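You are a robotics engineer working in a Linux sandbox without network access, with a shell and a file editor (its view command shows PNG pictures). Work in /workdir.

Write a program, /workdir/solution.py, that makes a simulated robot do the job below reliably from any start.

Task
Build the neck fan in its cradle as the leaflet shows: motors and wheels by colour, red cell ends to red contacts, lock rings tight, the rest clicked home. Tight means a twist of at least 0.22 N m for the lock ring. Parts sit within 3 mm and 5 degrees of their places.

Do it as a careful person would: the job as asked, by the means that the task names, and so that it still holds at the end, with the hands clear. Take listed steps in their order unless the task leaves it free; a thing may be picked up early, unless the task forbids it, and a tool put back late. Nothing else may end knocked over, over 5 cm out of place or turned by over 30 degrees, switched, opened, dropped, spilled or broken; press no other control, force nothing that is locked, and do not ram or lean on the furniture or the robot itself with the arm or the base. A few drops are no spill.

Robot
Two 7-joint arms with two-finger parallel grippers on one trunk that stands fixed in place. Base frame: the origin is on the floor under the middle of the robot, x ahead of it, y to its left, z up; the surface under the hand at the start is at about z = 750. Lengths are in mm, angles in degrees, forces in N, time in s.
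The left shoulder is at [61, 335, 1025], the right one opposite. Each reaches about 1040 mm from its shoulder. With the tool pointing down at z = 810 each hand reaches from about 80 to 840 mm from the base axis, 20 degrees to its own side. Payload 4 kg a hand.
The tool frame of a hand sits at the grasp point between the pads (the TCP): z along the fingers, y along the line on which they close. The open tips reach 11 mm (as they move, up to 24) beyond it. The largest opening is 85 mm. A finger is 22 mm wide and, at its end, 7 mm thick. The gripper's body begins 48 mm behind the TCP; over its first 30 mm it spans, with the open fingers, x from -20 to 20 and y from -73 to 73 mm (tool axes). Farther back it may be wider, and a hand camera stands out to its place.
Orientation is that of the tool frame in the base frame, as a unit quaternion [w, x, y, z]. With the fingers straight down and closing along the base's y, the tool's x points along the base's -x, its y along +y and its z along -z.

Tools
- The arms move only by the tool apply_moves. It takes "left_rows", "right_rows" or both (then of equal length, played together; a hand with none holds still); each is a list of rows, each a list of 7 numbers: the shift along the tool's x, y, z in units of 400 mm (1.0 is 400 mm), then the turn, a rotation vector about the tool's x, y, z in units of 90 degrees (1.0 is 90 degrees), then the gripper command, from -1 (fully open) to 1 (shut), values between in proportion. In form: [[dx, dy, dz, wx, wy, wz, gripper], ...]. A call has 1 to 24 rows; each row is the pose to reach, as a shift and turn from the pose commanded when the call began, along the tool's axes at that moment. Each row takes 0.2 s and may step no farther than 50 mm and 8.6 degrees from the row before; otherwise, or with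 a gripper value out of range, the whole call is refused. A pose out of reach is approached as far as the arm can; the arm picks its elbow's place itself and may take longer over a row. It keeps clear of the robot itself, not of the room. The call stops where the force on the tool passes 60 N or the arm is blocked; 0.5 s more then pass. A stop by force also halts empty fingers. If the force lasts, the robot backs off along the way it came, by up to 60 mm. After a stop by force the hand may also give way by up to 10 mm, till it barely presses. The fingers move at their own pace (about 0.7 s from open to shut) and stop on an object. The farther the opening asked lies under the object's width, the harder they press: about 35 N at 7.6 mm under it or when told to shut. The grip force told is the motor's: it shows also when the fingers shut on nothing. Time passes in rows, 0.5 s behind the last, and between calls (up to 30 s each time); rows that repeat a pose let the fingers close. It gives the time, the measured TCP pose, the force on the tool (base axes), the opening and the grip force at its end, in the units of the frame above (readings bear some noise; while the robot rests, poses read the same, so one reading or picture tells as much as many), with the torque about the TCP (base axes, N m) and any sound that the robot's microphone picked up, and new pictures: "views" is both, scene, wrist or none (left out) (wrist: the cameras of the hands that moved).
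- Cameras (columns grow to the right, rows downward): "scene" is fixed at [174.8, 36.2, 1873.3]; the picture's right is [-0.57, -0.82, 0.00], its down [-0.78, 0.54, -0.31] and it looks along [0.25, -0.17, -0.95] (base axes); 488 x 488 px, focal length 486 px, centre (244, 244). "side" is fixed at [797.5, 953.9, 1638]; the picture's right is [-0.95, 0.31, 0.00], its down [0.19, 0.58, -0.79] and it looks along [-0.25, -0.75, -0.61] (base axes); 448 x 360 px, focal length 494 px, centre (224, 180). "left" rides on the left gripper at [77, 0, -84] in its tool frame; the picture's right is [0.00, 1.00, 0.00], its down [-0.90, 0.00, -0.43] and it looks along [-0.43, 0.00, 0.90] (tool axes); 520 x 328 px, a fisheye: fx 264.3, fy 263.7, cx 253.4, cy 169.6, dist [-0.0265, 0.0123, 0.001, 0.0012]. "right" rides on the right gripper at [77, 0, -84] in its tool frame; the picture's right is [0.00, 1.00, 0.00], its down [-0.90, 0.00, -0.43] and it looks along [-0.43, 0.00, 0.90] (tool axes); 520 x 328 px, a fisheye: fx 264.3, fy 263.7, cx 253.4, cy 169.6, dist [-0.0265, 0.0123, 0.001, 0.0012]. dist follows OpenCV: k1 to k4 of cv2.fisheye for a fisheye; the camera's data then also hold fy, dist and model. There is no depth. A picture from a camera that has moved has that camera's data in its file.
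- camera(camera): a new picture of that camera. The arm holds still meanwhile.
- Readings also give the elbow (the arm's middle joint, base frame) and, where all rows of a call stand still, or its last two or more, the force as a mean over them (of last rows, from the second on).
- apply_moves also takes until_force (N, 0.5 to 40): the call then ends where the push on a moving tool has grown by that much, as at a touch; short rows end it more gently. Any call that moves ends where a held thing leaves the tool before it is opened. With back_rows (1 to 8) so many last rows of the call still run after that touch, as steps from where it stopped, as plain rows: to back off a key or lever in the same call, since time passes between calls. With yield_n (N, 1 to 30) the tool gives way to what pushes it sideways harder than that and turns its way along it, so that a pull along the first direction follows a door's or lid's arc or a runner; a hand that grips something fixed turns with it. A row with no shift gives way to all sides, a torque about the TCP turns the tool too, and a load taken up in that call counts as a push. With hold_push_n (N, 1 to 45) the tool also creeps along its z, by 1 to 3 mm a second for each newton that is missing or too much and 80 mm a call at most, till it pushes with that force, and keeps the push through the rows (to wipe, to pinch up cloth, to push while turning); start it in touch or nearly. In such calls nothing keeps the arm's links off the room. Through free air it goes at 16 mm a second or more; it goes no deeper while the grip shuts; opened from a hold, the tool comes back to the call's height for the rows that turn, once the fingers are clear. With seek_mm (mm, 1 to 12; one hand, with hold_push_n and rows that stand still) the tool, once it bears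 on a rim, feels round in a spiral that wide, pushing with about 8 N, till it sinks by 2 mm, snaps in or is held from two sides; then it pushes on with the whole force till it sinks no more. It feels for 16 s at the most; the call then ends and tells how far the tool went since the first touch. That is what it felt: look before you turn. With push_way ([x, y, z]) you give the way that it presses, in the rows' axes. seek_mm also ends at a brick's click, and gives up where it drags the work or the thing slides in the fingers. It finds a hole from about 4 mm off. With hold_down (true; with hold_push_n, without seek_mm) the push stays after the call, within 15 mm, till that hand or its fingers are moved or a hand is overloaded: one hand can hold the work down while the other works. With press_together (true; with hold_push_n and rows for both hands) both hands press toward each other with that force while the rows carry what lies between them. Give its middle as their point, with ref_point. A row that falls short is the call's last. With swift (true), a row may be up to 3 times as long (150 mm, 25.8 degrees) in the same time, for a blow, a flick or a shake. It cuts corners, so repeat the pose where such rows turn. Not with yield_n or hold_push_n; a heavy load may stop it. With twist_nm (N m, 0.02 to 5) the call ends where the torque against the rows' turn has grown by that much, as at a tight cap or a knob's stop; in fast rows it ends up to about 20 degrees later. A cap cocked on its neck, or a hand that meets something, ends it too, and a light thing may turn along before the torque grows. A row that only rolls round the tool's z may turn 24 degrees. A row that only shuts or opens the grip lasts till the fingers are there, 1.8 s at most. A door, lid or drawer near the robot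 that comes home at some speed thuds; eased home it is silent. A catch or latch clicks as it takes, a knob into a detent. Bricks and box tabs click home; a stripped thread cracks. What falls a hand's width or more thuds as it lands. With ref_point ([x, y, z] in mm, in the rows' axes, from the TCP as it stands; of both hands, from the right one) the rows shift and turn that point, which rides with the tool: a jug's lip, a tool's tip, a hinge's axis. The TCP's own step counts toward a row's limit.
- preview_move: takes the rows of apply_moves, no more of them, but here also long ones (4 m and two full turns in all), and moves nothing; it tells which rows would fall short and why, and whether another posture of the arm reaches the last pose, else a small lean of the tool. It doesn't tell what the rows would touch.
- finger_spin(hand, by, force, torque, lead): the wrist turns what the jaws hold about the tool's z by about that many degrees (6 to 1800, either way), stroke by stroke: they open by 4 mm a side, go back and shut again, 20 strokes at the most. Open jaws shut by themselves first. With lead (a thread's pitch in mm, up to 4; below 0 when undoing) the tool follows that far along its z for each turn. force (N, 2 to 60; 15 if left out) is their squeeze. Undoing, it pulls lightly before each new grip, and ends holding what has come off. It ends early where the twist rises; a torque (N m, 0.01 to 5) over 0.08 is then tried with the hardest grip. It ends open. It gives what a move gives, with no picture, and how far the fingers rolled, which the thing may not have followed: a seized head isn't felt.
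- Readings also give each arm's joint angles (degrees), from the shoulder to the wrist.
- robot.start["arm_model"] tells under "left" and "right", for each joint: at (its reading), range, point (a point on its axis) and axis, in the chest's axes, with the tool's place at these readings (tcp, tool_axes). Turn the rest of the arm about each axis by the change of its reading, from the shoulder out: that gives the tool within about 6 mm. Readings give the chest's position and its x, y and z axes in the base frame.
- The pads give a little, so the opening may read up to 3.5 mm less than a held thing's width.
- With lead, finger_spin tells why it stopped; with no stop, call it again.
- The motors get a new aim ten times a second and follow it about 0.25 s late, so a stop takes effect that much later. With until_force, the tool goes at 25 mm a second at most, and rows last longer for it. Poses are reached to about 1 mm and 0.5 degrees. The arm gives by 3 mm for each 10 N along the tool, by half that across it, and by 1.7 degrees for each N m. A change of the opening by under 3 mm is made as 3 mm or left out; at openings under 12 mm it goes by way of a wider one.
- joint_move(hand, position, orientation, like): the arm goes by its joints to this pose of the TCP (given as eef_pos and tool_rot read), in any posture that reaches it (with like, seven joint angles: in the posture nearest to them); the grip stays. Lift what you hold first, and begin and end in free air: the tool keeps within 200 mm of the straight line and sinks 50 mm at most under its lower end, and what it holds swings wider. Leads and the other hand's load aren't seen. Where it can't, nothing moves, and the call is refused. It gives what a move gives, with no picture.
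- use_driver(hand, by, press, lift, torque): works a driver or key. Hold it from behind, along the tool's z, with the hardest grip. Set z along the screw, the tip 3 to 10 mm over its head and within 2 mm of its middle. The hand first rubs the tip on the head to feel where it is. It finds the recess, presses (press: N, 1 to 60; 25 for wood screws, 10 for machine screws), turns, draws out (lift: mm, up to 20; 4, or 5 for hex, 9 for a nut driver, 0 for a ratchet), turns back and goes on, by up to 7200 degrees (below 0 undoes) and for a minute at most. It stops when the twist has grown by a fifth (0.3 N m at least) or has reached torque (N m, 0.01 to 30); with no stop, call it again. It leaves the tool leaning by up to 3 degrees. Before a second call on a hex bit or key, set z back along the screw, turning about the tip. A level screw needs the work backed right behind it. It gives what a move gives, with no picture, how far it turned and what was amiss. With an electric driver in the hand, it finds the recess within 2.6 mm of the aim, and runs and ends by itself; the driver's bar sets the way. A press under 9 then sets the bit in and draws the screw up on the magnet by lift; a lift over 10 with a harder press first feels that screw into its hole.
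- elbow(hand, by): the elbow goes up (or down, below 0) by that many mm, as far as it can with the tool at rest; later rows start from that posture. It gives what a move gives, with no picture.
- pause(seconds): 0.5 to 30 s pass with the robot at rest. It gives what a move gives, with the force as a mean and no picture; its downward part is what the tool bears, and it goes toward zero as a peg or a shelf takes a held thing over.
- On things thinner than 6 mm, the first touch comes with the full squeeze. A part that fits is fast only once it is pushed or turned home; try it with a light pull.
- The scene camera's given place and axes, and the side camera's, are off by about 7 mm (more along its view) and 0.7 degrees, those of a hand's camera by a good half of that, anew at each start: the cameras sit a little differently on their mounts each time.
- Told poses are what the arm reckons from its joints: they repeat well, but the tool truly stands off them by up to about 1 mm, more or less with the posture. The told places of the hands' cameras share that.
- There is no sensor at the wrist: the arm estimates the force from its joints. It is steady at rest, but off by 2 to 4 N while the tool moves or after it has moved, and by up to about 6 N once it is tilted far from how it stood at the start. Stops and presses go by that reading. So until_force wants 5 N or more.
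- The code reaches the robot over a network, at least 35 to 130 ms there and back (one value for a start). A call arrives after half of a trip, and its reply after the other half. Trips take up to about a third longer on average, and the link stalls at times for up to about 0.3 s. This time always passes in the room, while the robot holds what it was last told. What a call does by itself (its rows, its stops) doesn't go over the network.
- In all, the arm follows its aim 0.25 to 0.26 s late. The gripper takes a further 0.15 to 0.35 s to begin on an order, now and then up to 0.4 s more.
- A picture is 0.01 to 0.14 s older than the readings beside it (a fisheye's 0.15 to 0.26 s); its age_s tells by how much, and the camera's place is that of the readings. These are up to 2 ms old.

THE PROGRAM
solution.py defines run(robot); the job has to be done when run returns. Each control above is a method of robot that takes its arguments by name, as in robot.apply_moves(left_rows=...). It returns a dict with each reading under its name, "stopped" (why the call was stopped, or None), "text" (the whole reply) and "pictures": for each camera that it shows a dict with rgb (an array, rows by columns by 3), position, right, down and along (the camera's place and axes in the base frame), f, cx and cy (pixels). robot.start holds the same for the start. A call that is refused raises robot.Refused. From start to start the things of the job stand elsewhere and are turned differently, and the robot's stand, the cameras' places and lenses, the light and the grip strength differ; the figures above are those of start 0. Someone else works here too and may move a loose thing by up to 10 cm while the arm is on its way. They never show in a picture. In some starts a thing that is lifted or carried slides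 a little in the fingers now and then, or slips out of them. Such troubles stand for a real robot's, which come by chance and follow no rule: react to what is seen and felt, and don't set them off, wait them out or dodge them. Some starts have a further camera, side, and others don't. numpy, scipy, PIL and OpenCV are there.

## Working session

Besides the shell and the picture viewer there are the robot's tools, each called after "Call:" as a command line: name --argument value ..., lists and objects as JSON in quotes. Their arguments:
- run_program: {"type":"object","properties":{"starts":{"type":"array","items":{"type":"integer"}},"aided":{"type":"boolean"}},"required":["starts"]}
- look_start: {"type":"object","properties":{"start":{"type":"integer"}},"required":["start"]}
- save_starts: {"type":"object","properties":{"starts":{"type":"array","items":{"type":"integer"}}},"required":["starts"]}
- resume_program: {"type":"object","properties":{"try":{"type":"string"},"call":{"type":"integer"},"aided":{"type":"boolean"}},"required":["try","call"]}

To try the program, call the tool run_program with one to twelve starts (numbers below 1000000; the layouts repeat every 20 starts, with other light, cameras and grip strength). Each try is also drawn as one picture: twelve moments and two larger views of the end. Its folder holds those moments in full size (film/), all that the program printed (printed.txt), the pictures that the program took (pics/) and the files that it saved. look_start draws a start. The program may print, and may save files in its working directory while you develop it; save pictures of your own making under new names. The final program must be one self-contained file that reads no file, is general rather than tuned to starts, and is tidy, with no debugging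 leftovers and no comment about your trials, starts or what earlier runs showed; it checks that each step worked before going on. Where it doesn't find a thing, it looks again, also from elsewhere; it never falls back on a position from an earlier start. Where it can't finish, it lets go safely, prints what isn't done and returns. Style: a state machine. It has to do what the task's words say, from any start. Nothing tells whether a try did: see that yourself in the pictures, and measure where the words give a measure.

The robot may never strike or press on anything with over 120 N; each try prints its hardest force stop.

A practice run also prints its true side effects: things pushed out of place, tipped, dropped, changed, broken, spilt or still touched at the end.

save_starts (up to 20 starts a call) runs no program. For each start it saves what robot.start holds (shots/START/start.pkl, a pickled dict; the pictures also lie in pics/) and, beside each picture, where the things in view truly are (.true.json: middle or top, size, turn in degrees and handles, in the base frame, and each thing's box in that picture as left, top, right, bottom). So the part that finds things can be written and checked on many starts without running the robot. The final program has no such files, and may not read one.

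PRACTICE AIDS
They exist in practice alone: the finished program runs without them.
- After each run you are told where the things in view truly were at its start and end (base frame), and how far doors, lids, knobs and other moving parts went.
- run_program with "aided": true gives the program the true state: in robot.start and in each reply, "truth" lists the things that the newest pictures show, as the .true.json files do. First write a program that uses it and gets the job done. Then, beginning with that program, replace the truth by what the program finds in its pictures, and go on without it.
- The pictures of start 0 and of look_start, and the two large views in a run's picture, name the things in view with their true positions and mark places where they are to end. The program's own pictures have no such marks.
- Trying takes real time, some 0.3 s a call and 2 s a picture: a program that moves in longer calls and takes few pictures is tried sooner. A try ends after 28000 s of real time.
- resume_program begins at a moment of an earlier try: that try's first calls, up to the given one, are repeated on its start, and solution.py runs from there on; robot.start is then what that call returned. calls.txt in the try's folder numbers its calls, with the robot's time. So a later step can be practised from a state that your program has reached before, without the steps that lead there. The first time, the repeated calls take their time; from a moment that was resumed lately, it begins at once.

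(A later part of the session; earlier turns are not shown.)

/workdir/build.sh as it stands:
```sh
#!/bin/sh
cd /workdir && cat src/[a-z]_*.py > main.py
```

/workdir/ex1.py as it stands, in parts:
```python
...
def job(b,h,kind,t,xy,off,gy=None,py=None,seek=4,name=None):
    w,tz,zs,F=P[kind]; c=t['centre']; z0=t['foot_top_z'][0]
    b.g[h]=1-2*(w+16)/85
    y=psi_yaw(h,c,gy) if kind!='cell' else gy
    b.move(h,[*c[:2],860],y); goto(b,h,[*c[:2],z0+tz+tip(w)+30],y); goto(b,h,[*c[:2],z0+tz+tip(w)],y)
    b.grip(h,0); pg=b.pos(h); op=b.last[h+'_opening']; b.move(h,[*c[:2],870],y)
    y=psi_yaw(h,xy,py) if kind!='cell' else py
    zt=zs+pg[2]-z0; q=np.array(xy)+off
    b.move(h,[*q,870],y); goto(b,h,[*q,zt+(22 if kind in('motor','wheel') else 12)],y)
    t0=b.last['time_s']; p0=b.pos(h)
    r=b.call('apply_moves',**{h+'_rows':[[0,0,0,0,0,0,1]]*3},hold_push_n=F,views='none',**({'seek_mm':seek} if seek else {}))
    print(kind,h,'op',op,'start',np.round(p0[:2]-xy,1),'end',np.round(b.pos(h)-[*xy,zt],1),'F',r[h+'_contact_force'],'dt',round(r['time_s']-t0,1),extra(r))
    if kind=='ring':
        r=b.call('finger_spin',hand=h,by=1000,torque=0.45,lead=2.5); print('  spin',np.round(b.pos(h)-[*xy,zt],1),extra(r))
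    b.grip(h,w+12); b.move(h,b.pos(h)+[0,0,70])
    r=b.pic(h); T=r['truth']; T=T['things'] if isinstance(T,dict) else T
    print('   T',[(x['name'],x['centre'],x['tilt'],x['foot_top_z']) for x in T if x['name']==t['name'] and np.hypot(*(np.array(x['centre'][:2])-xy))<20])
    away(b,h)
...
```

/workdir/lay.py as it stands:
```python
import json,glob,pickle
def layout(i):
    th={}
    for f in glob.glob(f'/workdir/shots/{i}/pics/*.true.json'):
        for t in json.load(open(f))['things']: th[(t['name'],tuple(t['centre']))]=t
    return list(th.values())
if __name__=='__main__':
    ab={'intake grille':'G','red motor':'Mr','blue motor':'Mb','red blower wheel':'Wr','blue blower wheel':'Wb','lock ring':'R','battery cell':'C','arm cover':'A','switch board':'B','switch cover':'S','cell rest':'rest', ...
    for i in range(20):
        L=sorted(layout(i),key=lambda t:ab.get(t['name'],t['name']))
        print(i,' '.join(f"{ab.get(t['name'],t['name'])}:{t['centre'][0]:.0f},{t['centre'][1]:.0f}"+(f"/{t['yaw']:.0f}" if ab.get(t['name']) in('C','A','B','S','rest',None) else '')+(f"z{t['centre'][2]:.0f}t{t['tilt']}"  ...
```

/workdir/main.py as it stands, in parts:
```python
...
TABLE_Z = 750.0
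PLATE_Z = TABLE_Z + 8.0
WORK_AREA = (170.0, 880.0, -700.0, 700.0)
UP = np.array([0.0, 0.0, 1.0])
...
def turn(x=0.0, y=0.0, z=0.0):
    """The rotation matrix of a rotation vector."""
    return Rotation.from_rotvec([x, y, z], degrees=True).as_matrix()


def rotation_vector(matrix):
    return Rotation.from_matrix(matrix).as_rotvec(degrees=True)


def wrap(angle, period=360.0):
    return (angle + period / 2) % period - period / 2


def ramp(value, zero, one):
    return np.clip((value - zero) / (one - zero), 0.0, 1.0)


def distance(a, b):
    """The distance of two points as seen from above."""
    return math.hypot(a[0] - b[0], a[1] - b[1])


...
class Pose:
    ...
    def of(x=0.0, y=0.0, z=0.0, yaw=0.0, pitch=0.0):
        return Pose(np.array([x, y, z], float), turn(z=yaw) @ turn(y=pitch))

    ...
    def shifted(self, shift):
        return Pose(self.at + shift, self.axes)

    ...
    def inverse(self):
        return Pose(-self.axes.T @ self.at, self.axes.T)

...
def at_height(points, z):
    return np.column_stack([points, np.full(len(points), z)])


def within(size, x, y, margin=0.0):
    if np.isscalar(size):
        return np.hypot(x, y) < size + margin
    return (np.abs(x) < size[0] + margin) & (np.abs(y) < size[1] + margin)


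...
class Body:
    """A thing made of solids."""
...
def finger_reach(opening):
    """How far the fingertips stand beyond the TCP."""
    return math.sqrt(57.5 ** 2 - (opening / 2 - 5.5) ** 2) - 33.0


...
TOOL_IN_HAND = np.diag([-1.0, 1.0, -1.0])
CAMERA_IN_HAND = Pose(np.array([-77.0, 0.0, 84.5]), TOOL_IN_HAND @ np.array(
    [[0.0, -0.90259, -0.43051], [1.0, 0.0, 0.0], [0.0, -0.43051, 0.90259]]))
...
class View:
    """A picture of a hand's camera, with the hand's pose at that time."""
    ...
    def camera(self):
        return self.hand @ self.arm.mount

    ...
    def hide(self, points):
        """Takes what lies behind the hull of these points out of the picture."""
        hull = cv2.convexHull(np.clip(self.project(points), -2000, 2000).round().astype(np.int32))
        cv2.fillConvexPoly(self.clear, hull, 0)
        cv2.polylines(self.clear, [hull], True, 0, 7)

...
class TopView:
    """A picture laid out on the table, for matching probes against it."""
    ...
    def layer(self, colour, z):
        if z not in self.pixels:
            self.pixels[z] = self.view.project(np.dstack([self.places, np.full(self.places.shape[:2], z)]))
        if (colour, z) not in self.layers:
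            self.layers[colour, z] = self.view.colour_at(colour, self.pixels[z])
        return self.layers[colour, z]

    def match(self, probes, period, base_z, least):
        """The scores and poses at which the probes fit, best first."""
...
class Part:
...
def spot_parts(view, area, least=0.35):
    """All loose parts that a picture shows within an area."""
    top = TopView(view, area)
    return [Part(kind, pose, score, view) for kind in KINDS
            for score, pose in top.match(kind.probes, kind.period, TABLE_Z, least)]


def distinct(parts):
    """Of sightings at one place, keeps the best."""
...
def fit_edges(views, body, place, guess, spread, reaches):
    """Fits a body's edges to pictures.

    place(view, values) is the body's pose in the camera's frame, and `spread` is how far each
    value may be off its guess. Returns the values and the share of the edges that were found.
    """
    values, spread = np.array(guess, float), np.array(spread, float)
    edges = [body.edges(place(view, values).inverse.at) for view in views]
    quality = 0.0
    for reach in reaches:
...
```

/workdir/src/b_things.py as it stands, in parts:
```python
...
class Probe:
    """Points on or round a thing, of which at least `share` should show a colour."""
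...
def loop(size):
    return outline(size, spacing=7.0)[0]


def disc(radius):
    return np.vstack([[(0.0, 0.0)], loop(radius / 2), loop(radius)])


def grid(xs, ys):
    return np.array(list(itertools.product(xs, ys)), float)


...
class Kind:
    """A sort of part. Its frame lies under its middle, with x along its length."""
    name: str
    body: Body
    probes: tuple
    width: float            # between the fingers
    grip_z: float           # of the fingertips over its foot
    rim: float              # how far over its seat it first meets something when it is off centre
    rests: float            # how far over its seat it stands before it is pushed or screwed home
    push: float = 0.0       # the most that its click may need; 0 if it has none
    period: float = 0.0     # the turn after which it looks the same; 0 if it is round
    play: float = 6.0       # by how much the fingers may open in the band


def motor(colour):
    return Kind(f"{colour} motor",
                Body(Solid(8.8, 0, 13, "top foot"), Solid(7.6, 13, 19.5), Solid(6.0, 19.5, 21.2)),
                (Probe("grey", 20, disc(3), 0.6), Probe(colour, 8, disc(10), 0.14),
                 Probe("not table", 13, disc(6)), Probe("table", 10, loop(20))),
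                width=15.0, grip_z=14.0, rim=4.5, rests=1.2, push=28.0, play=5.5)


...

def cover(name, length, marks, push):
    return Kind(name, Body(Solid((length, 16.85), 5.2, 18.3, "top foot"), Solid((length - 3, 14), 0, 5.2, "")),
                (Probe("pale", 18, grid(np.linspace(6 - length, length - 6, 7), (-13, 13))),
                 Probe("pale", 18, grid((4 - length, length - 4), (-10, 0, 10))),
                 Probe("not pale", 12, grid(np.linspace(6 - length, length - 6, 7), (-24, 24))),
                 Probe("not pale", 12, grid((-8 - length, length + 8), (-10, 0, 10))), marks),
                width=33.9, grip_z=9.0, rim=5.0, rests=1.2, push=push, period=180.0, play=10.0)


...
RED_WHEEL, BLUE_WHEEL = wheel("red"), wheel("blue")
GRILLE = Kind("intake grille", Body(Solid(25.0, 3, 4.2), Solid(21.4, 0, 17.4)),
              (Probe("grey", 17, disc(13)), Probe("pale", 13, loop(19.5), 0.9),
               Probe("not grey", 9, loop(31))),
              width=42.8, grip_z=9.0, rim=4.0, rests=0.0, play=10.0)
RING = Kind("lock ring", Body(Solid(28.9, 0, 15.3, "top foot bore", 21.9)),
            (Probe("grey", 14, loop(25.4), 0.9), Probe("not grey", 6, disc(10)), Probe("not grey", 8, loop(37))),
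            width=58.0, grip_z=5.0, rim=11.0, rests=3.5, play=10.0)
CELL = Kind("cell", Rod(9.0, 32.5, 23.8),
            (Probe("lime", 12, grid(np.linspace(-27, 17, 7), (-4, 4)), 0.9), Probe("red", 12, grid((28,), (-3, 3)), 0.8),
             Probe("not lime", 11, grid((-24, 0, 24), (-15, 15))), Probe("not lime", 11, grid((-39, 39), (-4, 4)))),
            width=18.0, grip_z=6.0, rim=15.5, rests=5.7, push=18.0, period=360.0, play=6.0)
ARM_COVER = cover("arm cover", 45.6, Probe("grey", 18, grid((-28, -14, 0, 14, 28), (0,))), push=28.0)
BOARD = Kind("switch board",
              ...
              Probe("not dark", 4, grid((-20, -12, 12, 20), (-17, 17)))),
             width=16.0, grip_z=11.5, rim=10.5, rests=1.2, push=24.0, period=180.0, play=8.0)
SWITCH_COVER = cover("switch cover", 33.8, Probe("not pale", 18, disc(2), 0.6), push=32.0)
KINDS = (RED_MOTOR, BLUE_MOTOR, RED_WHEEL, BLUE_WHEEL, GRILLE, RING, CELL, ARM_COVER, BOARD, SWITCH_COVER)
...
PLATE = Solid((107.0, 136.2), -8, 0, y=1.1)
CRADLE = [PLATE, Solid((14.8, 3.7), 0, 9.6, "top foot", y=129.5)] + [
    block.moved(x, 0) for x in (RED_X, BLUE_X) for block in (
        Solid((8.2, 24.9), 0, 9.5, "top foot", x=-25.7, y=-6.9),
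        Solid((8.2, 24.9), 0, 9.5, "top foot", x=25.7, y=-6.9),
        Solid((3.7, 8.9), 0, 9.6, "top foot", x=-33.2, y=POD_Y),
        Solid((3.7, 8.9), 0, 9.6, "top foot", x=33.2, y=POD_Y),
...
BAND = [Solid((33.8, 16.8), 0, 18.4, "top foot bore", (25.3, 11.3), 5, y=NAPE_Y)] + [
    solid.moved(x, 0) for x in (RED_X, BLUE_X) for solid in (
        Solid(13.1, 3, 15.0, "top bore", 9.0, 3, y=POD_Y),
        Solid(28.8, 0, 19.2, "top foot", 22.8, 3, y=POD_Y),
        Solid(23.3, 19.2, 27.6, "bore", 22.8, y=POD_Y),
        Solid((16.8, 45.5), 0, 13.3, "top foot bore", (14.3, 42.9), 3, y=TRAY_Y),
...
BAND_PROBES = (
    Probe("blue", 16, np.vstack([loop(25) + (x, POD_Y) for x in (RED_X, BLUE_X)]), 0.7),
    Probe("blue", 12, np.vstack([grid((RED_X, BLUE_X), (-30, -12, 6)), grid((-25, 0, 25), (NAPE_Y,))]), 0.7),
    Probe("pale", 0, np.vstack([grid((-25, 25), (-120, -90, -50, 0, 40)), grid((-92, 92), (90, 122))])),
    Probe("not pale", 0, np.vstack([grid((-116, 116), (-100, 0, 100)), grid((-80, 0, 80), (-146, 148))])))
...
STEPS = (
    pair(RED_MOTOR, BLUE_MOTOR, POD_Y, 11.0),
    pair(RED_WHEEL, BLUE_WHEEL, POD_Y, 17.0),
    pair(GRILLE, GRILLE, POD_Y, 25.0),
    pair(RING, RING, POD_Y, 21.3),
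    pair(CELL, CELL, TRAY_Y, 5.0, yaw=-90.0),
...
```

```bash
cd /workdir && python3 - <<'E'
s=open('src/b_things.py').read()
s=s.replace('''(Probe("grey", 20, disc(3), 0.6), Probe(colour, 8, disc(10), 0.14),
                 Probe("not table", 13, disc(6)), Probe("table", 10, loop(20))),''','''(Probe("grey", 20, disc(3), 0.6), Probe("not dark", 20, disc(3)), Probe(colour, 8, disc(10), 0.14),
                 Probe("not table", 13, disc(6)), Probe("table", 10, loop(20))),''')
s=s.replace('''    play: float = 6.0       # by how much the fingers may open in the band
''','''    play: float = 6.0       # by how much the fingers may open in the band
    feel_gap: float = 0.0   # the opening with which the fingertips bear on its top; None if they can't
''')
s=s.replace("def cover(name, length, marks, push):","def cover(name, length, marks, push, feel_gap):").replace("push=push, period=180.0, play=10.0)","push=push, period=180.0, play=10.0, feel_gap=feel_gap)")
s=s.replace("(0,))), push=28.0)","(0,))), 28.0, 0.0)").replace("0.6), push=32.0)","0.6), 32.0, 20.0)")
s=s.replace("rests=3.5, play=10.0)","rests=3.5, play=10.0, feel_gap=48.0)").replace("period=180.0, play=8.0)","period=180.0, play=8.0, feel_gap=None)")
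open('src/b_things.py','w').write(s)
E
cat > src/d_arm.py <<'E'
# ---------------------------------------------------------------- moving

FULL_OPENING = 85.0
WRIST_LENGTH = 309.5
WRIST_RANGE = (258.0, 710.0)    # from the shoulder
STIFFNESS = 2.0                 # N per mm that the hand is sent into what it touches
TOUCH_FORCE = 7.0


class Dropped(Exception):
    """The held part has left the fingers."""


class Link:
    """The robot's controls, its newest readings and the count of clicks that it has heard."""

    def __init__(self, robot):
        self.robot, self.readings, self.clicks = robot, robot.start, 0

    def call(self, control, **arguments):
        reply = getattr(self.robot, control)(**arguments)
        if "left_eef_pos" in reply:
            self.readings = reply
        for sounds in re.findall(r"^heard:(.*)$", reply["text"], re.MULTILINE):
            self.clicks += sounds.count("snap") + sounds.count("click") - sounds.count("pop")
        if "left the tool" in (reply["stopped"] or ""):
            raise Dropped
        return reply


class Arm:
    def __init__(self, link, side):
        self.link, self.side = link, side
        self.sign = 1 if side == "left" else -1
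        self.shoulder = np.array([60.0, 330.0 * self.sign, 1025.0])
        self.mount = CAMERA_IN_HAND
        self.band = None        # the band's pose as this arm reckons it
        self.gap = FULL_OPENING
        self.free_force = np.zeros(3)

    def reading(self, name):
        return np.array(self.link.readings[f"{self.side}_{name}"], float)

    @property
    def pose(self):
        tool_axes = Rotation.from_quat(np.roll(self.reading("tool_rot"), -1)).as_matrix()
        return Pose(self.reading("eef_pos"), tool_axes @ TOOL_IN_HAND)

    @property
    def opening(self):
        return float(self.reading("opening"))

    @property
    def load(self):
        return self.reading("contact_force") - self.free_force

    def bearing(self, point):
        return math.degrees(math.atan2(point[1] - self.shoulder[1], point[0] - self.shoulder[0]))

    def twist(self, pose):
        """The hand's turn against the arm: 180 in mid range, the last joint's limits near 0 and 360."""
        return (pose.yaw - self.bearing(pose.at)) % 360

    def stretch(self, pose):
        return np.linalg.norm(pose(WRIST_LENGTH * UP) - self.shoulder)

    def leaning(self, pose):
        """The pose, leant as little as brings the wrist into the arm's range."""
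        wrist = pose(WRIST_LENGTH * UP) - self.shoulder
        out = math.hypot(wrist[0], wrist[1])
        near, far = (math.sqrt(max(limit ** 2 - wrist[2] ** 2, 0)) for limit in WRIST_RANGE)
        lean = math.degrees(math.asin(np.clip((np.clip(out, near, far) - out) / WRIST_LENGTH, -0.7, 0.7)))
        return Pose(pose.at, turn(*(lean * np.cross(UP, wrist) / out)) @ pose.axes)

    def play(self, poses, **options):
        """One call of rows. They are reckoned from the measured pose, which makes up for its lag."""
        start, grip = self.pose.inverse, 1 - 2 * self.gap / FULL_OPENING
        rows = [[*map(float, TOOL_IN_HAND @ step.at / 400), *map(float, TOOL_IN_HAND @ rotation_vector(step.axes) / 90),
                 grip] for step in (start @ pose for pose in poses)]
        return self.link.call("apply_moves", **{f"{self.side}_rows": rows}, views="none", **options)

    def move(self, target, hold=0, **options):
        """Goes straight to a pose, turning the way that keeps the last joint in range. True if it was stopped."""
        while True:
            start = self.pose
            twist = 180 - self.sign * self.reading("joint angles")[6]
            yaws = np.array([self.bearing(start.at) + twist, self.bearing(target.at) + self.twist(target)])
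            yaws[0] += wrap(start.yaw - yaws[0])
            tilts = [rotation_vector(pose.axes @ turn(z=-pose.yaw)) for pose in (start, target)]
            angle = abs(yaws[1] - yaws[0]) + np.linalg.norm(tilts[1] - tilts[0])
            count = math.ceil(max(np.linalg.norm(target.at - start.at) / 42, angle / 8, 1))
            poses = [Pose(start.at + share * (target.at - start.at),
                          turn(*(tilts[0] + share * (tilts[1] - tilts[0]))) @ turn(z=yaws[0] + share * (yaws[1] - yaws[0])))
                     for share in np.arange(1, min(count, 20) + 1) / count]
            if self.play(poses + poses[-1:] * hold, **options)["stopped"]:
                return True
            if count <= 20:
                return False

    def shift(self, shift, **options):
        return self.move(self.pose.shifted(shift), **options)

    def set_gap(self, gap):
        if gap != self.gap:
            self.gap = gap
            self.play([self.pose])

    def look(self):
        return View(self, self.link.call("camera", camera=self.side)["pictures"][self.side])

    def lower(self, target):
        """Goes down to a pose. True if it bears on something before it is there."""
        for _ in range(5):
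            self.free_force = self.reading("contact_force")
            if not self.move(target, until_force=TOUCH_FORCE):
                return False
            height = self.pose.at[2]
            self.shift(-2.0 * UP)
            if height - self.pose.at[2] < 0.7:
                self.shift(1.5 * UP)
                return True
        return False

    def descend(self, target, stages=(9.0, 4.0, 0.0)):
        """Comes down in stages, each of which corrects the drift of the one before."""
        return any(self.lower(target.shifted(above * UP)) for above in stages
                   if target.at[2] + above < self.pose.at[2] - 1 or not above)

    def press(self, force):
        """Pushes down until a click is heard or the force is reached, giving way sideways."""
        clicks = self.link.clicks
        for _ in range(12):
            if self.load[2] > force or self.link.clicks > clicks:
                break
            self.shift(np.append(np.clip(0.12 * self.load[:2], -0.8, 0.8), -2.5))
        self.ease()

    def ease(self):
        """Takes the push off without lifting."""
        for _ in range(3):
            if self.load[2] < 4:
                break
            self.shift(min(self.load[2] - 2, 20) / (STIFFNESS + 0.3) * UP)

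    def seek(self, radius, force):
        """Feels round on a rim until the hand sinks, then pushes."""
        self.play([self.pose] * 3, hold_push_n=force, seek_mm=radius)
        self.ease()

    def stir(self, radius):
        """Rubs round in a widening spiral with a light push."""
        start = self.pose
        radii = np.append(np.minimum(np.arange(1, 19) * 0.6, radius), (radius / 2, 0))
        angles = np.arange(len(radii)) * np.pi / 4
        self.play([start.shifted((r * np.cos(a), r * np.sin(a), -1.5)) for r, a in zip(radii, angles)])


E
cat > src/e_plan.py <<'E'
# ---------------------------------------------------------------- planning

HAND_OUTLINE = np.array([(x, side * y, 70) for x, y in ((-100, 30), (-20, 73), (20, 73), (62, 30)) for side in (-1, 1)])
APPROACH_PLAY = 14.0
RELAY_COST = 40.0


@dataclass(eq=False)
class Move:
    """A way to bring a part to its seat, or to a free place on the table if `seat` is None."""
    cost: float
    arm: Arm
    part: Part
    grasp_yaw: float        # of the hand against the part
    goal: Pose              # of the part; in the band's frame if it goes to a seat
    seat: Seat = None


class Room:
    """Where the table is bare, and where big things such as the leaflet stand on it."""
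    STEP = 6.0

    def __init__(self, views, band):
        tops = [TopView(view, WORK_AREA, self.STEP) for view in views]
        self.places = tops[0].places
        self.bare = np.max([np.nan_to_num(top.layer("table", TABLE_Z)) for top in tops], axis=0) > 0.5
        local = band.inverse(np.dstack([self.places, np.zeros(self.bare.shape)]))
        covered = ~self.bare & ~within(PLATE.size, local[..., 0], local[..., 1], 15)
        big = cv2.morphologyEx(covered.astype(np.uint8), cv2.MORPH_OPEN, np.ones((12, 12), np.uint8))
        self.clearance = self.spread(big == 0) - self.spread(big > 0)

    def spread(self, mask):
        return self.STEP * cv2.distanceTransform(mask.astype(np.uint8), cv2.DIST_L2, 5)

    def crowding(self, hand):
        """Grows as the hand comes near to a big thing or over it."""
        cells = ((hand(HAND_OUTLINE)[:, :2] - self.places[0, 0]) / self.STEP).round().astype(int)
        rows, columns = np.clip(cells, 0, np.array(self.bare.shape) - 1).T
        return np.sum(np.maximum(20 - self.clearance[rows, columns], 0)) / 15

    def free_place(self, arms):
        """The place in reach of both arms that has most bare table round it, and how much that is."""
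        room = self.spread(self.bare)
        for arm in arms:
            away = np.linalg.norm(self.places - arm.shoulder[:2], axis=2)
            room[(away < 290) | (away > 640)] = 0
        return self.places.reshape(-1, 2)[room.argmax()], room.max()


def grasp_pose(arm, kind, pose, grasp_yaw):
    """The hand's pose for gripping a part."""
    height = kind.grip_z + finger_reach(kind.width)
    hand = arm.leaning(Pose.of(*pose(height * UP), pose.yaw + grasp_yaw))
    return Pose(pose(kind.grip_z * UP) + finger_reach(kind.width) * hand.axes[:, 2], hand.axes)


def in_hand(hand, pose, grasp_yaw):
    """The part's pose in the hand once the fingers have centred and squared it."""
    x, _, z = hand.inverse(pose.at)
    up = hand.axes.T @ pose.axes[:, 2]
    return held_pose((x, 0.0, z, math.degrees(math.atan2(up[0], up[2]))), grasp_yaw)


def held_pose(values, grasp_yaw):
    return Pose.of(*values[:3], pitch=values[3]) @ Pose.of(yaw=-grasp_yaw)


def posture_cost(arm, hand, room):
    twist = arm.twist(hand)
    outward = (180 - twist) * arm.sign      # turning this way swings the elbow out to the side
    if not -135 < outward < (135 if arm.side == "left" else 108) or arm.stretch(hand) > WRIST_RANGE[1] + 8:
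        return math.inf
    return (outward / 80) ** 4 + (outward / 120) ** 2 + 2 * ramp(arm.stretch(hand), 620, 720) + room.crowding(hand)


def grasp_cost(arm, part, hand, room, others):
    lean_x, lean_y = np.degrees(hand.axes[2, :2])
    if math.hypot(lean_x, lean_y) > 13:
        return math.inf
    inner = part.kind.width / 2
    fingers = hand(at_height(grid((-13, 0, 13), np.outer((-1, 1), inner + np.array([4, 11, 18])).ravel()), 0.0))
    obstacles = [(other.pose, other.kind.body.solids[0].size) for other in others if other is not part]
    clutter = sum(within(size, *pose.inverse(fingers)[:, :2].T, margin).sum()
                  for pose, size in obstacles + [(arm.band, PLATE.size)] for margin in (2, 8))
    return posture_cost(arm, hand, room) + (lean_x / 3) ** 2 + (lean_y / 1.5) ** 2 + clutter


def turns_of(kind):
    """The turns of a part about its upright axis that leave it as it is."""
    return np.arange(0.0, 360.0, kind.period or 15.0)


def grasps(arm, part, room, others):
    """Cost, turn against the part and the part's pose in the hand, for each way of gripping it."""
    found = []
    for grasp_yaw in (0.0, 180.0) if part.kind.period else turns_of(part.kind):
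        hand = grasp_pose(arm, part.kind, part.pose, grasp_yaw)
        cost = grasp_cost(arm, part, hand, room, others)
        if cost < math.inf:
            found.append((cost, grasp_yaw, in_hand(hand, part.pose, grasp_yaw)))
    return sorted(found, key=lambda grasp: grasp[0])[:2]


def best_move(arms, part, seat, room, others):
    """The easiest way for one arm to bring a part to its seat; None if there is none."""
    moves = []
    for arm in arms:
        for (cost, grasp_yaw, held), yaw in itertools.product(grasps(arm, part, room, others), turns_of(part.kind)):
            goal = seat.pose @ Pose.of(yaw=yaw)
            hand = arm.band @ goal @ held.inverse
            outlook = distance((hand @ arm.mount).at, arm.band.at) / 100
            moves.append(Move(cost + posture_cost(arm, hand, room) + outlook, arm, part, grasp_yaw, goal, seat))
    return min((move for move in moves if move.cost < math.inf), key=lambda move: move.cost, default=None)


def best_relay(arms, part, seat, place, room, others):
    """The easiest way to lay a part down at a place from which it can be brought to its seat."""
    moves = []
    for yaw in np.arange(0.0, 360.0, 20.0):
        goal = Pose.of(*place, TABLE_Z, yaw)
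        onward = best_move(arms, replace(part, pose=goal), seat, room, [])
        for arm in arms if onward else ():
            for cost, grasp_yaw, held in grasps(arm, part, room, others):
                cost += posture_cost(arm, goal @ held.inverse, room) + onward.cost
                moves.append(Move(cost, arm, part, grasp_yaw, goal))
    return min((move for move in moves if move.cost < math.inf), key=lambda move: move.cost, default=None)


E
cat > src/f_machine.py <<'E'
# ---------------------------------------------------------------- the state machine

TRAVEL_Z = 850.0
LOOK_OUT_Z = 1010.0
SURVEY_Z = 1040.0
RING_TORQUE = 0.45      # N m; twice what counts as tight
RING_PITCH = 2.5
GOOD_FIT = 0.3
MOST_TRIES = 8


class State(Enum):
    LOCATE = auto()
    SURVEY = auto()
    PLAN = auto()
    INSPECT = auto()
    SEARCH = auto()
    GRASP = auto()
    CARRY = auto()
    SET_DOWN = auto()
    ALIGN = auto()
    INSERT = auto()
    SCREW = auto()
    CHECK = auto()
    TAKE_OUT = auto()
    FINISH = auto()
    DONE = auto()


class Builder:
    """Each state is a method of the same name that returns the next state."""

    def __init__(self, robot):
        self.link = Link(robot)
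        self.arms = [Arm(self.link, side) for side in ("left", "right")]
        self.steps = [list(step) for step in STEPS]
        self.filled, self.parts, self.parked = [], [], set()
        self.room = self.move = self.held = None
        self.calibrated = False
        self.tries = self.surveys = 0

    def run(self):
        state = State.LOCATE
        while state is not State.DONE:
            try:
                state = getattr(self, state.name.lower())()
            except Dropped:
                state = self.after_drop(state)
            except self.link.robot.Refused as refusal:
                print(f"A move was refused: {refusal}")
                state = State.DONE if state is State.FINISH else State.FINISH
        missing = [str(seat) for step in self.steps for seat in step]
        print("Not done: " + ", ".join(missing) if missing else "The neck fan is built.")

    # -- getting about

    def travel(self, arm, target, height=TRAVEL_Z, hold=0):
        """Goes up, across and down to a pose; beside the leaflet it keeps to the robot's side of it."""
        front = arm.band.at[0] + 80
        start = arm.pose
        height = max(height, min(start.at[2], target.at[2]))
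        stops = [Pose(np.array([min(pose.at[0], front), pose.at[1], max(pose.at[2], height)]), pose.axes)
                 for pose in (start, target)]
        if start.at[2] < height - 3:
            arm.shift((height - start.at[2]) * UP)
        if distance(start.at, target.at) > 130:
            for stop, end in zip(stops, (start, target)):
                if distance(stop.at, end.at) > 15:
                    arm.move(stop)
        if target.at[2] < height - 3:
            arm.move(target.shifted((height - target.at[2]) * UP))
        arm.move(target, hold)

    def park(self, arm):
        if arm not in self.parked:
            side = arm.band.at[1] + (540 if arm.side == "left" else -430)
            place = (340.0, arm.sign * max(arm.sign * side, 330.0), LOOK_OUT_Z)
            self.travel(arm, Pose.of(*place, arm.bearing(place) + 180), TRAVEL_Z + 40)
            self.parked.add(arm)

    def take_up(self, arm):
        """Makes this the working arm and gets the other out of its way."""
        for other in self.arms:
            if other is not arm:
                self.park(other)
        self.parked.discard(arm)

    def look_from(self, arm, hand):
        self.travel(arm, arm.leaning(hand), hold=2)
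        return arm.look()

    def look_over(self, arm, point):
        """A picture of a wide patch of the table round a point."""
        self.take_up(arm)
        arm.gap = FULL_OPENING
        return self.look_from(arm, Pose.of(point[0], point[1], LOOK_OUT_Z + 30, arm.bearing(point) + 180))

    # -- measuring

    def fit_mount(self, arm, views, body, reaches):
        """Fits the band's pose and the seat of the arm's camera together."""
        def poses(values):
            return (Pose.of(*values[:2], PLATE_Z, values[2]),
                    Pose(CAMERA_IN_HAND.at + values[3:6], CAMERA_IN_HAND.axes @ turn(*values[6:])))

        def place(view, values):
            band, mount = poses(values)
            return (view.hand @ mount).inverse @ band

        guess = [*arm.band.at[:2], arm.band.yaw, *(arm.mount.at - CAMERA_IN_HAND.at),
                 *rotation_vector(CAMERA_IN_HAND.axes.T @ arm.mount.axes)]
        values, quality = fit_edges(views, body, place, guess, [8, 8, 3, 3, 3, 3, 0.4, 0.4, 0.4], reaches)
        arm.band, arm.mount = poses(values)
        return quality

    def calibrate(self, arm, views):
        """Looks at the cradle with the hand turned to several sides."""
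        self.fit_mount(arm, views, Body(PLATE), (10, 6, 4))
        views = views[:2]
        for twist in (180, 135, 95, 225, 262):
            centre = arm.band((0.0, 0.0, 0.0))
            views.append(self.look_from(arm, Pose.of(*centre[:2], PLATE_Z + 125, arm.bearing(centre) + twist)))
            self.fit_mount(arm, views, Body(*CRADLE), (7, 4, 3))
        return self.fit_mount(arm, views, Body(*CRADLE, *BAND), (3, 2, 2))

    def fit_part(self, part, views):
        """Refines the pose of a part that lies on the table; a cell may also lie on its rest."""
        def place(view, values):
            return view.camera.inverse @ Pose.of(*values)

        loose = 1.0 if part.kind is CELL else 0.002
        guess = [*part.pose.at, part.pose.yaw, part.pose.pitch]
        spread = [4, 4, 3 * loose, 6 if part.kind.period else 0.01, 5 * loose]
        values, quality = fit_edges(views, part.kind.body, place, guess, spread, (7, 4, 3, 2, 2))
        return Pose.of(*values), quality

    def fit_held(self, view):
        """Measures the part in the hand, where it may have slid since it was gripped."""
        move = self.move

        def place(view, values):
            return view.arm.mount.inverse @ held_pose(values, move.grasp_yaw)

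        def fit(guess, spread, reaches):
            return fit_edges([view], move.part.kind.body, place, guess, spread, reaches)

        known = np.array([*self.held.at, (self.held @ Pose.of(yaw=move.grasp_yaw)).pitch])
        firm = fit(known, (1.0, 0.5, 0.05, 0.1), (3, 2, 2))
        slid = max((fit(known + (x, 0, z, 0), (2.5, 0.4, 2.5, 4), (5, 3, 2, 2))
                    for x, z in ((0, 0), (0, -4), (0, -8), (-4, 0), (4, 0), (-4, -4), (4, -4))), key=lambda fit: fit[1])
        values, quality = slid if slid[1] > firm[1] + 0.08 else firm
        return held_pose(values, move.grasp_yaw), quality

    def fit_band(self, arm, view):
        """Measures the band near the seat in hand, as it has some play in its cradle."""
        def place(view, values):
            return view.camera.inverse @ Pose.of(*values[:2], PLATE_Z, values[2])

        solids = BAND + [solid for seat in self.filled for solid in seat.solids]
        body = Body(*solids, *(replace(solid, shows="") for solid in CRADLE))
        values, quality = fit_edges([view], body, place, [*arm.band.at[:2], arm.band.yaw], (1.5, 1.5, 0.15), (4, 3, 2, 2))
        return Pose.of(*values[:2], PLATE_Z, values[2]) if quality > GOOD_FIT else arm.band

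    def loose_parts(self, view, centre, radius):
        """The parts that a picture shows round a point, outside the cradle and the leaflet."""
        area = (max(centre[0] - radius, WORK_AREA[0]), min(centre[0] + radius, WORK_AREA[1]),
                centre[1] - radius, centre[1] + radius)
        return [part for part in spot_parts(view, area)
                if not within(PLATE.size, *view.arm.band.inverse(part.pose.at)[:2])]

    def note_parts(self, sightings):
        """Keeps the best sightings of each kind, as many as there are seats left for it."""
        seats = [seat for step in self.steps for seat in step]
        sightings = distinct(sightings)
        self.parts = [part for kind in KINDS for part in
                      [part for part in sightings if part.kind is kind][:sum(seat.kind is kind for seat in seats)]]

    # -- the states

    def locate(self):
        """Finds the cradle, in the first pictures or else in new ones."""
        def views():
            yield from (View(arm, self.link.readings["pictures"][arm.side]) for arm in self.arms)
            for x, arm in itertools.product((480.0, 600.0, 360.0), self.arms):
                arm.move(Pose.of(x, 200.0 * arm.sign, SURVEY_Z + 50, 180), hold=2)
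                yield arm.look()

        for view in views():
            for _, pose in TopView(view, WORK_AREA, 4.0).match(BAND_PROBES, 360.0, PLATE_Z, 0.6)[:1]:
                for arm in self.arms:
                    arm.band = pose
                return State.SURVEY
        print("The cradle is not to be seen.")
        return State.DONE

    def survey(self):
        """Looks over the whole table; a later survey does so from other places."""
        if self.surveys == 4:
            return State.FINISH
        offset = (0.0, 45.0, -40.0, 20.0)[self.surveys]
        self.surveys += 1
        views = []
        for arm in self.arms:
            self.take_up(arm)
            arm.gap = FULL_OPENING
            stops = [(x - abs(offset) / 2, arm.band.at[1] + arm.sign * (y - offset), SURVEY_Z, 180, pitch)
                     for y, order in ((390, 1), (130, -1)) for x, pitch in ((370, 0), (500, 0), (600, 15))[::order]]
            seen = [self.look_from(arm, Pose.of(*stop)) for stop in stops]
            views += seen
            if not self.calibrated and self.calibrate(arm, [seen[4], seen[3], seen[5]]) < GOOD_FIT:
                return State.SURVEY
        self.calibrated = True
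        self.room = Room(views, self.arms[0].band)
        self.note_parts([part for view in views for part in self.loose_parts(view, view.hand.at, 300)])
        return State.PLAN

    def plan(self):
        """Chooses part, arm and grip for a seat of the first step that isn't done."""
        if not self.steps or self.tries >= MOST_TRIES:
            return State.FINISH
        self.tries += 1
        seats = self.steps[0]
        moves = {(seat, part): best_move(self.arms, part, seat, self.room, self.parts)
                 for seat in seats for part in self.parts if part.kind is seat.kind}
        costs = {match: move.cost if move else RELAY_COST for match, move in moves.items()}
        choices = [choice for choice in itertools.combinations(moves, len(seats))
                   if all(len(set(column)) == len(seats) for column in zip(*choice))]
        if not choices:
            return State.SURVEY
        seat, part = min(min(choices, key=lambda choice: sum(map(costs.get, choice))), key=costs.get)
        self.move = moves[seat, part] or self.plan_relay(part, seat)
        return State.INSPECT if self.move else State.FINISH

    def plan_relay(self, part, seat):
        """For a part that no arm can both reach and seat: a way to lay it down between the arms."""
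        arm = min(self.arms, key=lambda arm: distance(arm.shoulder, part.pose.at))
        between = (340.0, 0.0)
        place, _ = Room([self.look_over(arm, between)], arm.band).free_place(self.arms)
        return best_relay(self.arms, part, seat, place, self.room, self.parts)

    def inspect(self):
        """Looks at the part from close by, and again from just over it."""
        move = self.move
        arm, part = move.arm, move.part
        self.take_up(arm)
        arm.gap = FULL_OPENING
        over = Pose.of(*part.pose.at[:2], TRAVEL_Z, part.pose.yaw + move.grasp_yaw)
        view = self.look_from(arm, over @ Pose.of(x=38))
        sightings = [seen for seen in distinct(self.loose_parts(view, part.pose.at, 110)) if seen.kind is part.kind]
        if not sightings:
            return State.SEARCH
        seen = min(sightings, key=lambda seen: distance(seen.pose.at, part.pose.at))
        turned = wrap(seen.pose.yaw - part.pose.yaw, part.kind.period) if part.kind.period else 0.0
        moved = distance(seen.pose.at, part.pose.at)
        part.pose = Pose.of(*seen.pose.at, part.pose.yaw + turned)
        part.pose, _ = self.fit_part(part, [view])
        if moved > 20 or abs(turned) > 20:
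            return State.PLAN

        arm.gap = part.kind.width + APPROACH_PLAY
        hover = part.kind.body.height - part.kind.grip_z + 14
        arm.move(grasp_pose(arm, part.kind, part.pose, move.grasp_yaw).shifted(hover * UP), hold=3)
        close = arm.look()
        pose, quality = self.fit_part(part, [close])
        if quality < GOOD_FIT or distance(pose.at, part.pose.at) > 4:
            return State.SEARCH
        part.pose, _ = self.fit_part(part, [view, close])
        return State.GRASP

    def search(self):
        """Looks from higher up for a part that isn't where it was."""
        part = self.move.part
        self.parts.remove(part)
        for seen in distinct(self.loose_parts(self.look_over(self.move.arm, part.pose.at), part.pose.at, 230)):
            known = any(distance(seen.pose.at, other.pose.at) < 25 for other in self.parts)
            if seen.kind is part.kind and seen.score > 0.6 and not known:
                self.parts.append(seen)
                return State.PLAN
        return State.SURVEY

    def grasp(self):
        move = self.move
        arm, part = move.arm, move.part
        hand = grasp_pose(arm, part.kind, part.pose, move.grasp_yaw)
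        if arm.descend(hand, stages=(6.0, 0.0)):
            arm.shift(1.5 * UP)
        if arm.pose.at[2] < hand.at[2] + 4:
            arm.set_gap(0.0)
            if -3.5 < arm.opening - part.kind.width < 2.5:
                self.held = in_hand(arm.pose, part.pose, move.grasp_yaw)
                return State.CARRY
            arm.set_gap(part.kind.width + APPROACH_PLAY)
        return State.INSPECT if self.count_try() else State.FINISH

    def count_try(self):
        self.tries += 1
        return self.tries < MOST_TRIES

    def carry(self):
        """Brings the part over its goal, no higher than it takes to clear the band."""
        move = self.move
        goal = move.arm.band @ move.goal if move.seat else move.goal
        highest = max(solid.top for solid in BAND + [solid for seat in self.filled for solid in seat.solids])
        over = goal.shifted((PLATE_Z + highest + 14 - goal.at[2]) * UP) @ self.held.inverse
        self.travel(move.arm, over, over.at[2], hold=3)
        return State.ALIGN if move.seat else State.SET_DOWN

    def set_down(self):
        move = self.move
        move.arm.lower((move.goal @ self.held.inverse).shifted(-3 * UP))
        move.part.pose = move.goal
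        self.let_go(APPROACH_PLAY)
        return State.PLAN

    def let_go(self, play):
        self.move.arm.set_gap(self.move.part.kind.width + play)
        self.held = None

    def align(self):
        """Measures the held part and its seat in one picture."""
        arm = self.move.arm
        view = arm.look()
        self.held, _ = self.fit_held(view)
        view.hide((view.hand @ self.held)(self.move.part.kind.body.hull))
        arm.band = self.fit_band(arm, view)
        return State.INSERT

    def insert(self):
        """Lowers the part into its seat and pushes it home."""
        move = self.move
        arm, kind = move.arm, move.part.kind
        home = arm.band @ move.goal @ self.held.inverse
        self.link.clicks = 0
        if not arm.descend(home.shifted((kind.rim + 2) * UP)):
            arm.lower(home.shifted(-5 * UP))
        if kind not in (RED_WHEEL, BLUE_WHEEL):     # a wheel would pivot in the fingers and wedge
            if arm.pose.at[2] - home.at[2] > kind.rests + 1.8:
                arm.seek(4, 10)
            if kind.push and self.link.clicks < 1:
                arm.press(kind.push)
        if kind is RING:
            return State.SCREW
        self.let_go(kind.play)
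        return State.CHECK

    def screw(self):
        """Turns the lock ring down until the twist rises."""
        move = self.move
        arm = move.arm
        upright = Pose.of(*(arm.band @ move.goal).at[:2], arm.pose.at[2], arm.pose.yaw)
        if np.degrees(np.linalg.norm(arm.pose.axes[:2, 2])) > 1.5:
            self.let_go(RING.play)
            arm.move(upright)
        self.held = None
        for _ in range(2):
            reply = self.link.call("finger_spin", hand=arm.side, by=900, torque=RING_TORQUE, lead=RING_PITCH)
            if "twist" in reply["text"]:
                self.link.clicks = 1
                break
        arm.gap = 0.0
        self.let_go(RING.play)
        return State.CHECK

    def check(self):
        """Feels the part's height with the fingertips, and presses it home if it hasn't clicked yet."""
        move = self.move
        arm, kind = move.arm, move.part.kind
        home = self.link.clicks >= 1
        if kind.feel_gap is not None:
            top = (arm.band @ move.goal)((kind.body.height + finger_reach(kind.feel_gap)) * UP)
            top = Pose.of(*top, arm.pose.yaw)

            def excess():
                arm.lower(top.shifted(-4 * UP))
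                return arm.pose.at[2] - top.at[2]

            arm.shift((top.at[2] + 16 - arm.pose.at[2]) * UP)
            arm.set_gap(kind.feel_gap)
            arm.move(top.shifted(11 * UP))
            proud = excess()
            for radius in (3.5, 4.5, 5.5) if kind is not RING else ():
                if proud > kind.rests + 1.5:
                    arm.stir(radius)
                    arm.move(top.shifted((proud + 2) * UP))
                    proud = excess()
            if kind.push and self.link.clicks < 1 and proud < kind.rests + 1.5:
                arm.press(kind.push + 4)
                proud = arm.pose.at[2] - top.at[2]
            home = abs(proud) < 1.8 and (self.link.clicks >= 1 or kind is GRILLE or (kind.push and proud < 0.2))
        arm.shift((TRAVEL_Z + 10 - arm.pose.at[2]) * UP)
        if not home:
            return State.TAKE_OUT if self.count_try() else State.FINISH
        self.filled.append(move.seat)
        self.parts.remove(move.part)
        self.steps = [rest for step in self.steps if (rest := [seat for seat in step if seat is not move.seat])]
        self.tries = 0
        return State.PLAN

    def take_out(self):
        """Grips a part again that hasn't gone home, to set it in anew."""
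        return State.FINISH

    def after_drop(self, state):
        """Picks up the thread after the part has left the fingers."""
        move = self.move
        self.let_go(move.part.kind.play)
        if state is State.INSERT:
            return State.CHECK
        move.part.pose = Pose.of(*move.arm.pose.at[:2], TABLE_Z, move.part.pose.yaw)
        return State.SEARCH

    def finish(self):
        """Lays down what is still held and takes both hands away."""
        if self.held is not None:
            self.move.arm.lower(self.move.arm.pose.shifted(-90 * UP))
            self.let_go(self.move.part.kind.play)
        for arm in sorted(self.arms, key=lambda arm: arm.pose.at[2]):
            self.park(arm)
        return State.DONE


def run(robot):
    Builder(robot).run()
E
./build.sh
cat > dev.py <<'E'
"""dev wrapper: logs states, fits and truth to trace.txt / log.pkl (keeps the tool reply short)"""
import sys,pickle,time,traceback,importlib,numpy as np
sys.path.insert(0,'/workdir')
import main as M
NM={'red wheel':'red blower wheel','blue wheel':'blue blower wheel','cell':'battery cell'}
OUT=[];LOG=[];ST={'truth':[],'t0':time.time()}
def say(*a): OUT.append(' '.join(str(np.round(x,2).tolist()) if isinstance(x,(np.ndarray,np.floating)) else (f'{x:.2f}' if isinstance(x,float) else str(x)) for x in a))
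def things(r):
    t=r.get('truth'); return (t['things'] if isinstance(t,dict) else t) or []
def near(name,p):
    c=[t for t in ST['truth'] if t['name']==NM.get(name,name)]
    if not c: return ''
    t=min(c,key=lambda t:np.linalg.norm(np.array(t['centre'])-p)); return f"TRUE {t['centre']} y{t['yaw']} t{t['tilt']} z{t['foot_top_z']}"
def hook(cls,name,after):
    f=getattr(cls,name)
    def g(s,*a,**k):
        r=f(s,*a,**k); after(s,r,*a,**k); return r
    setattr(cls,name,g)
def pp(p): return np.array([*p.at,p.yaw,p.pitch])
def install(robot):
    call=M.Link.call
    def logged(s,control,**kw):
        try: r=getattr(s.robot,control)(**kw)
        except Exception as e: say('   EXC',control,e); raise
        if 'left_eef_pos' in r and things(r) is not None: pass
        if things(r): ST['truth']=things(r)
        LOG.append((control,kw,r,r if 'left_eef_pos' in r else s.readings))
        ex=[l[:110] for l in r['text'].split('\n') if l.startswith(('heard','stopped','fingers rolled','the left tool','the right tool')) or 'reach' in l]
        ex=[l for l in ex if not('until_force' in kw and l.startswith('stopped') and 'push' in l)]
        if ex: say('     #%d'%len(LOG),*ex)
        class R:
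            pass
        rr=R(); setattr(rr,control,lambda **k:r); real=s.robot; s.robot=rr
        try: return call(s,control,**kw)
        finally: s.robot=real
    M.Link.call=logged
    B=M.Builder
    for st in M.State:
        n=st.name.lower()
        if hasattr(B,n):
            def mk(n,f):
                def g(s):
                    say(f"{n} #{len(LOG)} t={s.link.readings['time_s']:.0f}"); ST['snap'].append((n,len(LOG)))
                    r=f(s)
                    if n=='plan' and r is M.State.INSPECT:
                        m=s.move; say('== ',m.seat or 'RELAY '+m.part.kind.name,m.arm.side,'cost',float(m.cost),'from',pp(m.part.pose)[:4].round(),'gy',m.grasp_yaw,'goal',pp(m.goal).round())
                    if n=='survey': say('  parts',' | '.join(f"{p.kind.name} {p.pose.at[0]:.0f},{p.pose.at[1]:.0f} {p.score:.2f}" for p in s.parts))
                    if n=='grasp': say('  opening',s.move.arm.opening,'held',pp(s.held) if s.held else None)
                    return r
                return g
            setattr(B,n,mk(n,getattr(B,n)))
    ST['snap']=[]
    hook(B,'calibrate',lambda s,r,arm,v:say('  calib',arm.side,'q',r,'band',pp(arm.band)[[0,1,3]],'mount',arm.mount.at-M.CAMERA_IN_HAND.at,M.rotation_vector(M.CAMERA_IN_HAND.axes.T@arm.mount.axes)))
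    hook(B,'fit_part',lambda s,r,p,v:say('  fit',len(v),pp(r[0]),'q',r[1],near(p.kind.name,r[0].at) if len(v)==2 or r[1]<.3 else ''))
    def fh(s,r,v):
        w=v.hand@r[0]; say('  held',pp(r[0]),'q',r[1],'world',w.at,near(s.move.part.kind.name,w.at))
    hook(B,'fit_held',fh)
    hook(B,'fit_band',lambda s,r,arm,v:say('  band',pp(r)[[0,1,3]],'same' if r is arm.band else ''))
    def rel(arm):
        b=ST['b']; m=b.move
        if not m or not m.seat or ST['snap'][-1][0] not in('insert','check','take_out','screw'): return arm.pose.at
        g=arm.band@m.goal
        if b.held is not None: return (arm.pose@b.held).at-g.at
        return arm.pose.at-g((m.part.kind.body.height+M.finger_reach(arm.gap))*M.UP)
    hook(M.Arm,'lower',lambda s,r,t:say('    touch',rel(s)) if r else None)
    hook(M.Arm,'descend',lambda s,r,t,**k:say('    descended err',s.pose.at-t.at))
    ease=M.Arm.ease
    def e2(s): say('    pushed',rel(s),'load',s.load,'clicks',s.link.clicks); ease(s)
    M.Arm.ease=e2
    hook(M.Arm,'stir',lambda s,r,*a:say('    stir',*a))
    hook(M.Arm,'seek',lambda s,r,*a:say('    seek done'))
def run(robot):
    importlib.reload(M); OUT.clear(); LOG.clear(); install(robot); b=ST['b']=M.Builder(robot); c0=time.process_time()
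    try: b.run()
    except Exception: say(traceback.format_exc()); print(traceback.format_exc()[-600:])
    finally:
        say('cpu',time.process_time()-c0)
        open('trace.txt','w').write('\n'.join(OUT)+'\n'); pickle.dump((robot.start,LOG),open('log.pkl','wb'))
E
cat > solution.py <<'E'
import sys; sys.path.insert(0,'/workdir')
from dev import run
E
cat > t_plan.py <<'E'
# offline planner check on true layouts
from t_detect import *
import types
for i in range(20):
    s=pickle.load(open(f'shots/{i}/start.pkl','rb')); L=layout(i); link=types.SimpleNamespace(readings=s)
    arms=[Arm(link,h) for h in('left','right')]; V=[View(a,s['pictures'][a.side]) for a in arms]
    band=TopView(V[0],WORK_AREA,4.).match(BAND_PROBES,360.,PLATE_Z,0.5)[0][1]; band=Pose.of(550,round((band.at[1]-21)/50)*50+21,PLATE_Z)
    for a in arms: a.band=band
    room=Room(V,band); room.clearance[:]=100
    K={k.name:k for k in KINDS}; P=[Part(K[n],Pose.of(*t['centre'][:2],TABLE_Z,t['yaw']+(90 if n in('cell','arm cover') else 0)),1,None) for t in L if (n:=NM.get(t['name'],t['name'])) in K]
    out=[]
    for step in STEPS:
        mv={(se,p):best_move(arms,p,se,room,P) for se in step for p in P if p.kind is se.kind}; c={k:m.cost if m else RELAY_COST for k,m in mv.items()}
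        ch=min([x for x in itertools.combinations(mv,len(step)) if all(len(set(col))==len(step) for col in zip(*x))],key=lambda x:sum(map(c.get,x)))
        for k in ch:
            m=mv[k]
            if m is None:
                r=best_relay(arms,k[1],k[0],(340,0),room,P); out.append(f"RELAY({k[0].kind.name},{r and r.arm.side[0]})")
            elif m.cost>9: out.append(f"{k[0].kind.name}:{m.arm.side[0]}{m.cost:.0f}")
    print(i,band.at[1],*out)
E
time python3 t_plan.py 2>&1 | cut -c1-200 | tail -22
```

```text
0 -129.0
1 21.0 cell:r12
2 21.0
3 -129.0
4 -29.0 cell:r14
5 -29.0 blue wheel:r20
6 -79.0
7 -129.0
8 -29.0
9 -29.0
10 -29.0
11 -29.0
12 -29.0
13 -29.0 cell:l9
14 -79.0
15 -29.0 cell:l13
16 71.0
17 -79.0
18 71.0 cell:r10
19 21.0
real	0m10.875s
user	0m10.435s
sys	0m0.425s
```

```bash
cd /workdir && python3 - <<'E'
s=open('src/e_plan.py').read()
s=s.replace('''    return Pose(pose(kind.grip_z * UP) + finger_reach(kind.width) * hand.axes[:, 2], hand.axes)''','''    corner = FINGER_HALF_WIDTH * abs(hand.axes[2, 0])
    return Pose(pose((kind.grip_z + corner) * UP) + finger_reach(kind.width) * hand.axes[:, 2], hand.axes)''')
s=s.replace("if math.hypot(lean_x, lean_y) > 13:","if math.hypot(lean_x, lean_y) > 9:").replace("APPROACH_PLAY = 14.0\n","FINGER_HALF_WIDTH = 11.0\nAPPROACH_PLAY = 14.0\n")
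open('src/e_plan.py','w').write(s)
E
./build.sh; python3 t_plan.py 2>&1 | grep -i relay | cut -c1-200
```

```text
5 -29.0 RELAY(blue wheel,l)
```

Call:
run_program --starts '[19]' --aided true

```text
start 19: the program ran to its end; ended at 293 s after 239 calls; force stops 0; side effects: none; picture: runs/018_start19/film.png
truly, at the start (base frame, mm): intake grille middle [383.0, -267.0, 759.0], turned 101.0 degrees; intake grille middle [467.0, 404.0, 759.0], turned -57.0 degrees; red motor middle [302.0, -97.0, 761.0], turned -18.0 degrees; blue motor middle [362.0, 117.0, 761.0], turned -22.0 degrees; red blower wheel middle [376.0, -155.0, 761.0], turned 168.0 degrees; blue blower wheel middle [391.0, 236.0, 761.0], turned -63.0 degrees; lock ring middle [481.0, -354.0, 758.0], turned -109.0 degrees; lock ring middle [623.0, 299.0, 758.0], turned -161.0 degrees; battery cell middle [541.0, -164.0, 763.0], turned -96.0 degrees; battery cell middle [710.0, 167.0, 759.0], turned 71.0 degrees; arm cover middle [565.0, -217.0, 759.0], turned -92.0 degrees; arm cover middle [637.0, 444.0, 759.0], turned -15.0 degrees; switch board middle [240.0, 91.0, 764.0], turned -37.0 degrees; switch cover middle [658.0, -329.0, 759.0], turned 113.0 degrees; cell rest middle [570.0, -165.0, 754.0], turned -4.0 degrees; neck band middle [550.0, 21.0, 772.0], turned 0.0 degrees
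truly, at the end (base frame, mm): intake grille middle [383.0, -267.0, 759.0], turned 101.0 degrees; intake grille middle [476.0, 272.0, 759.0], turned 68.0 degrees; blue motor middle [618.0, -76.0, 780.0], turned -21.0 degrees; red blower wheel middle [482.0, -75.0, 786.0], turned -177.0 degrees; blue blower wheel middle [618.0, -76.0, 786.0], turned -63.0 degrees; lock ring middle [481.0, -354.0, 758.0], turned -109.0 degrees; lock ring middle [623.0, 299.0, 758.0], turned -161.0 degrees; battery cell middle [541.0, -164.0, 763.0], turned -96.0 degrees; battery cell middle [710.0, 167.0, 759.0], turned 71.0 degrees; arm cover middle [565.0, -217.0, 759.0], turned -92.0 degrees; arm cover middle [637.0, 444.0, 759.0], turned -15.0 degrees; switch board middle [240.0, 91.0, 764.0], turned -37.0 degrees; switch cover middle [658.0, -329.0, 759.0], turned 113.0 degrees; cell rest middle [570.0, -165.0, 754.0], turned -4.0 degrees
Not done: intake grille (red side), intake grille (blue side), lock ring (red side), lock ring (blue side), cell (red side), cell (blue side), arm cover (red side), arm cover (blue side), switch board (nape), switch cover (nape)
```

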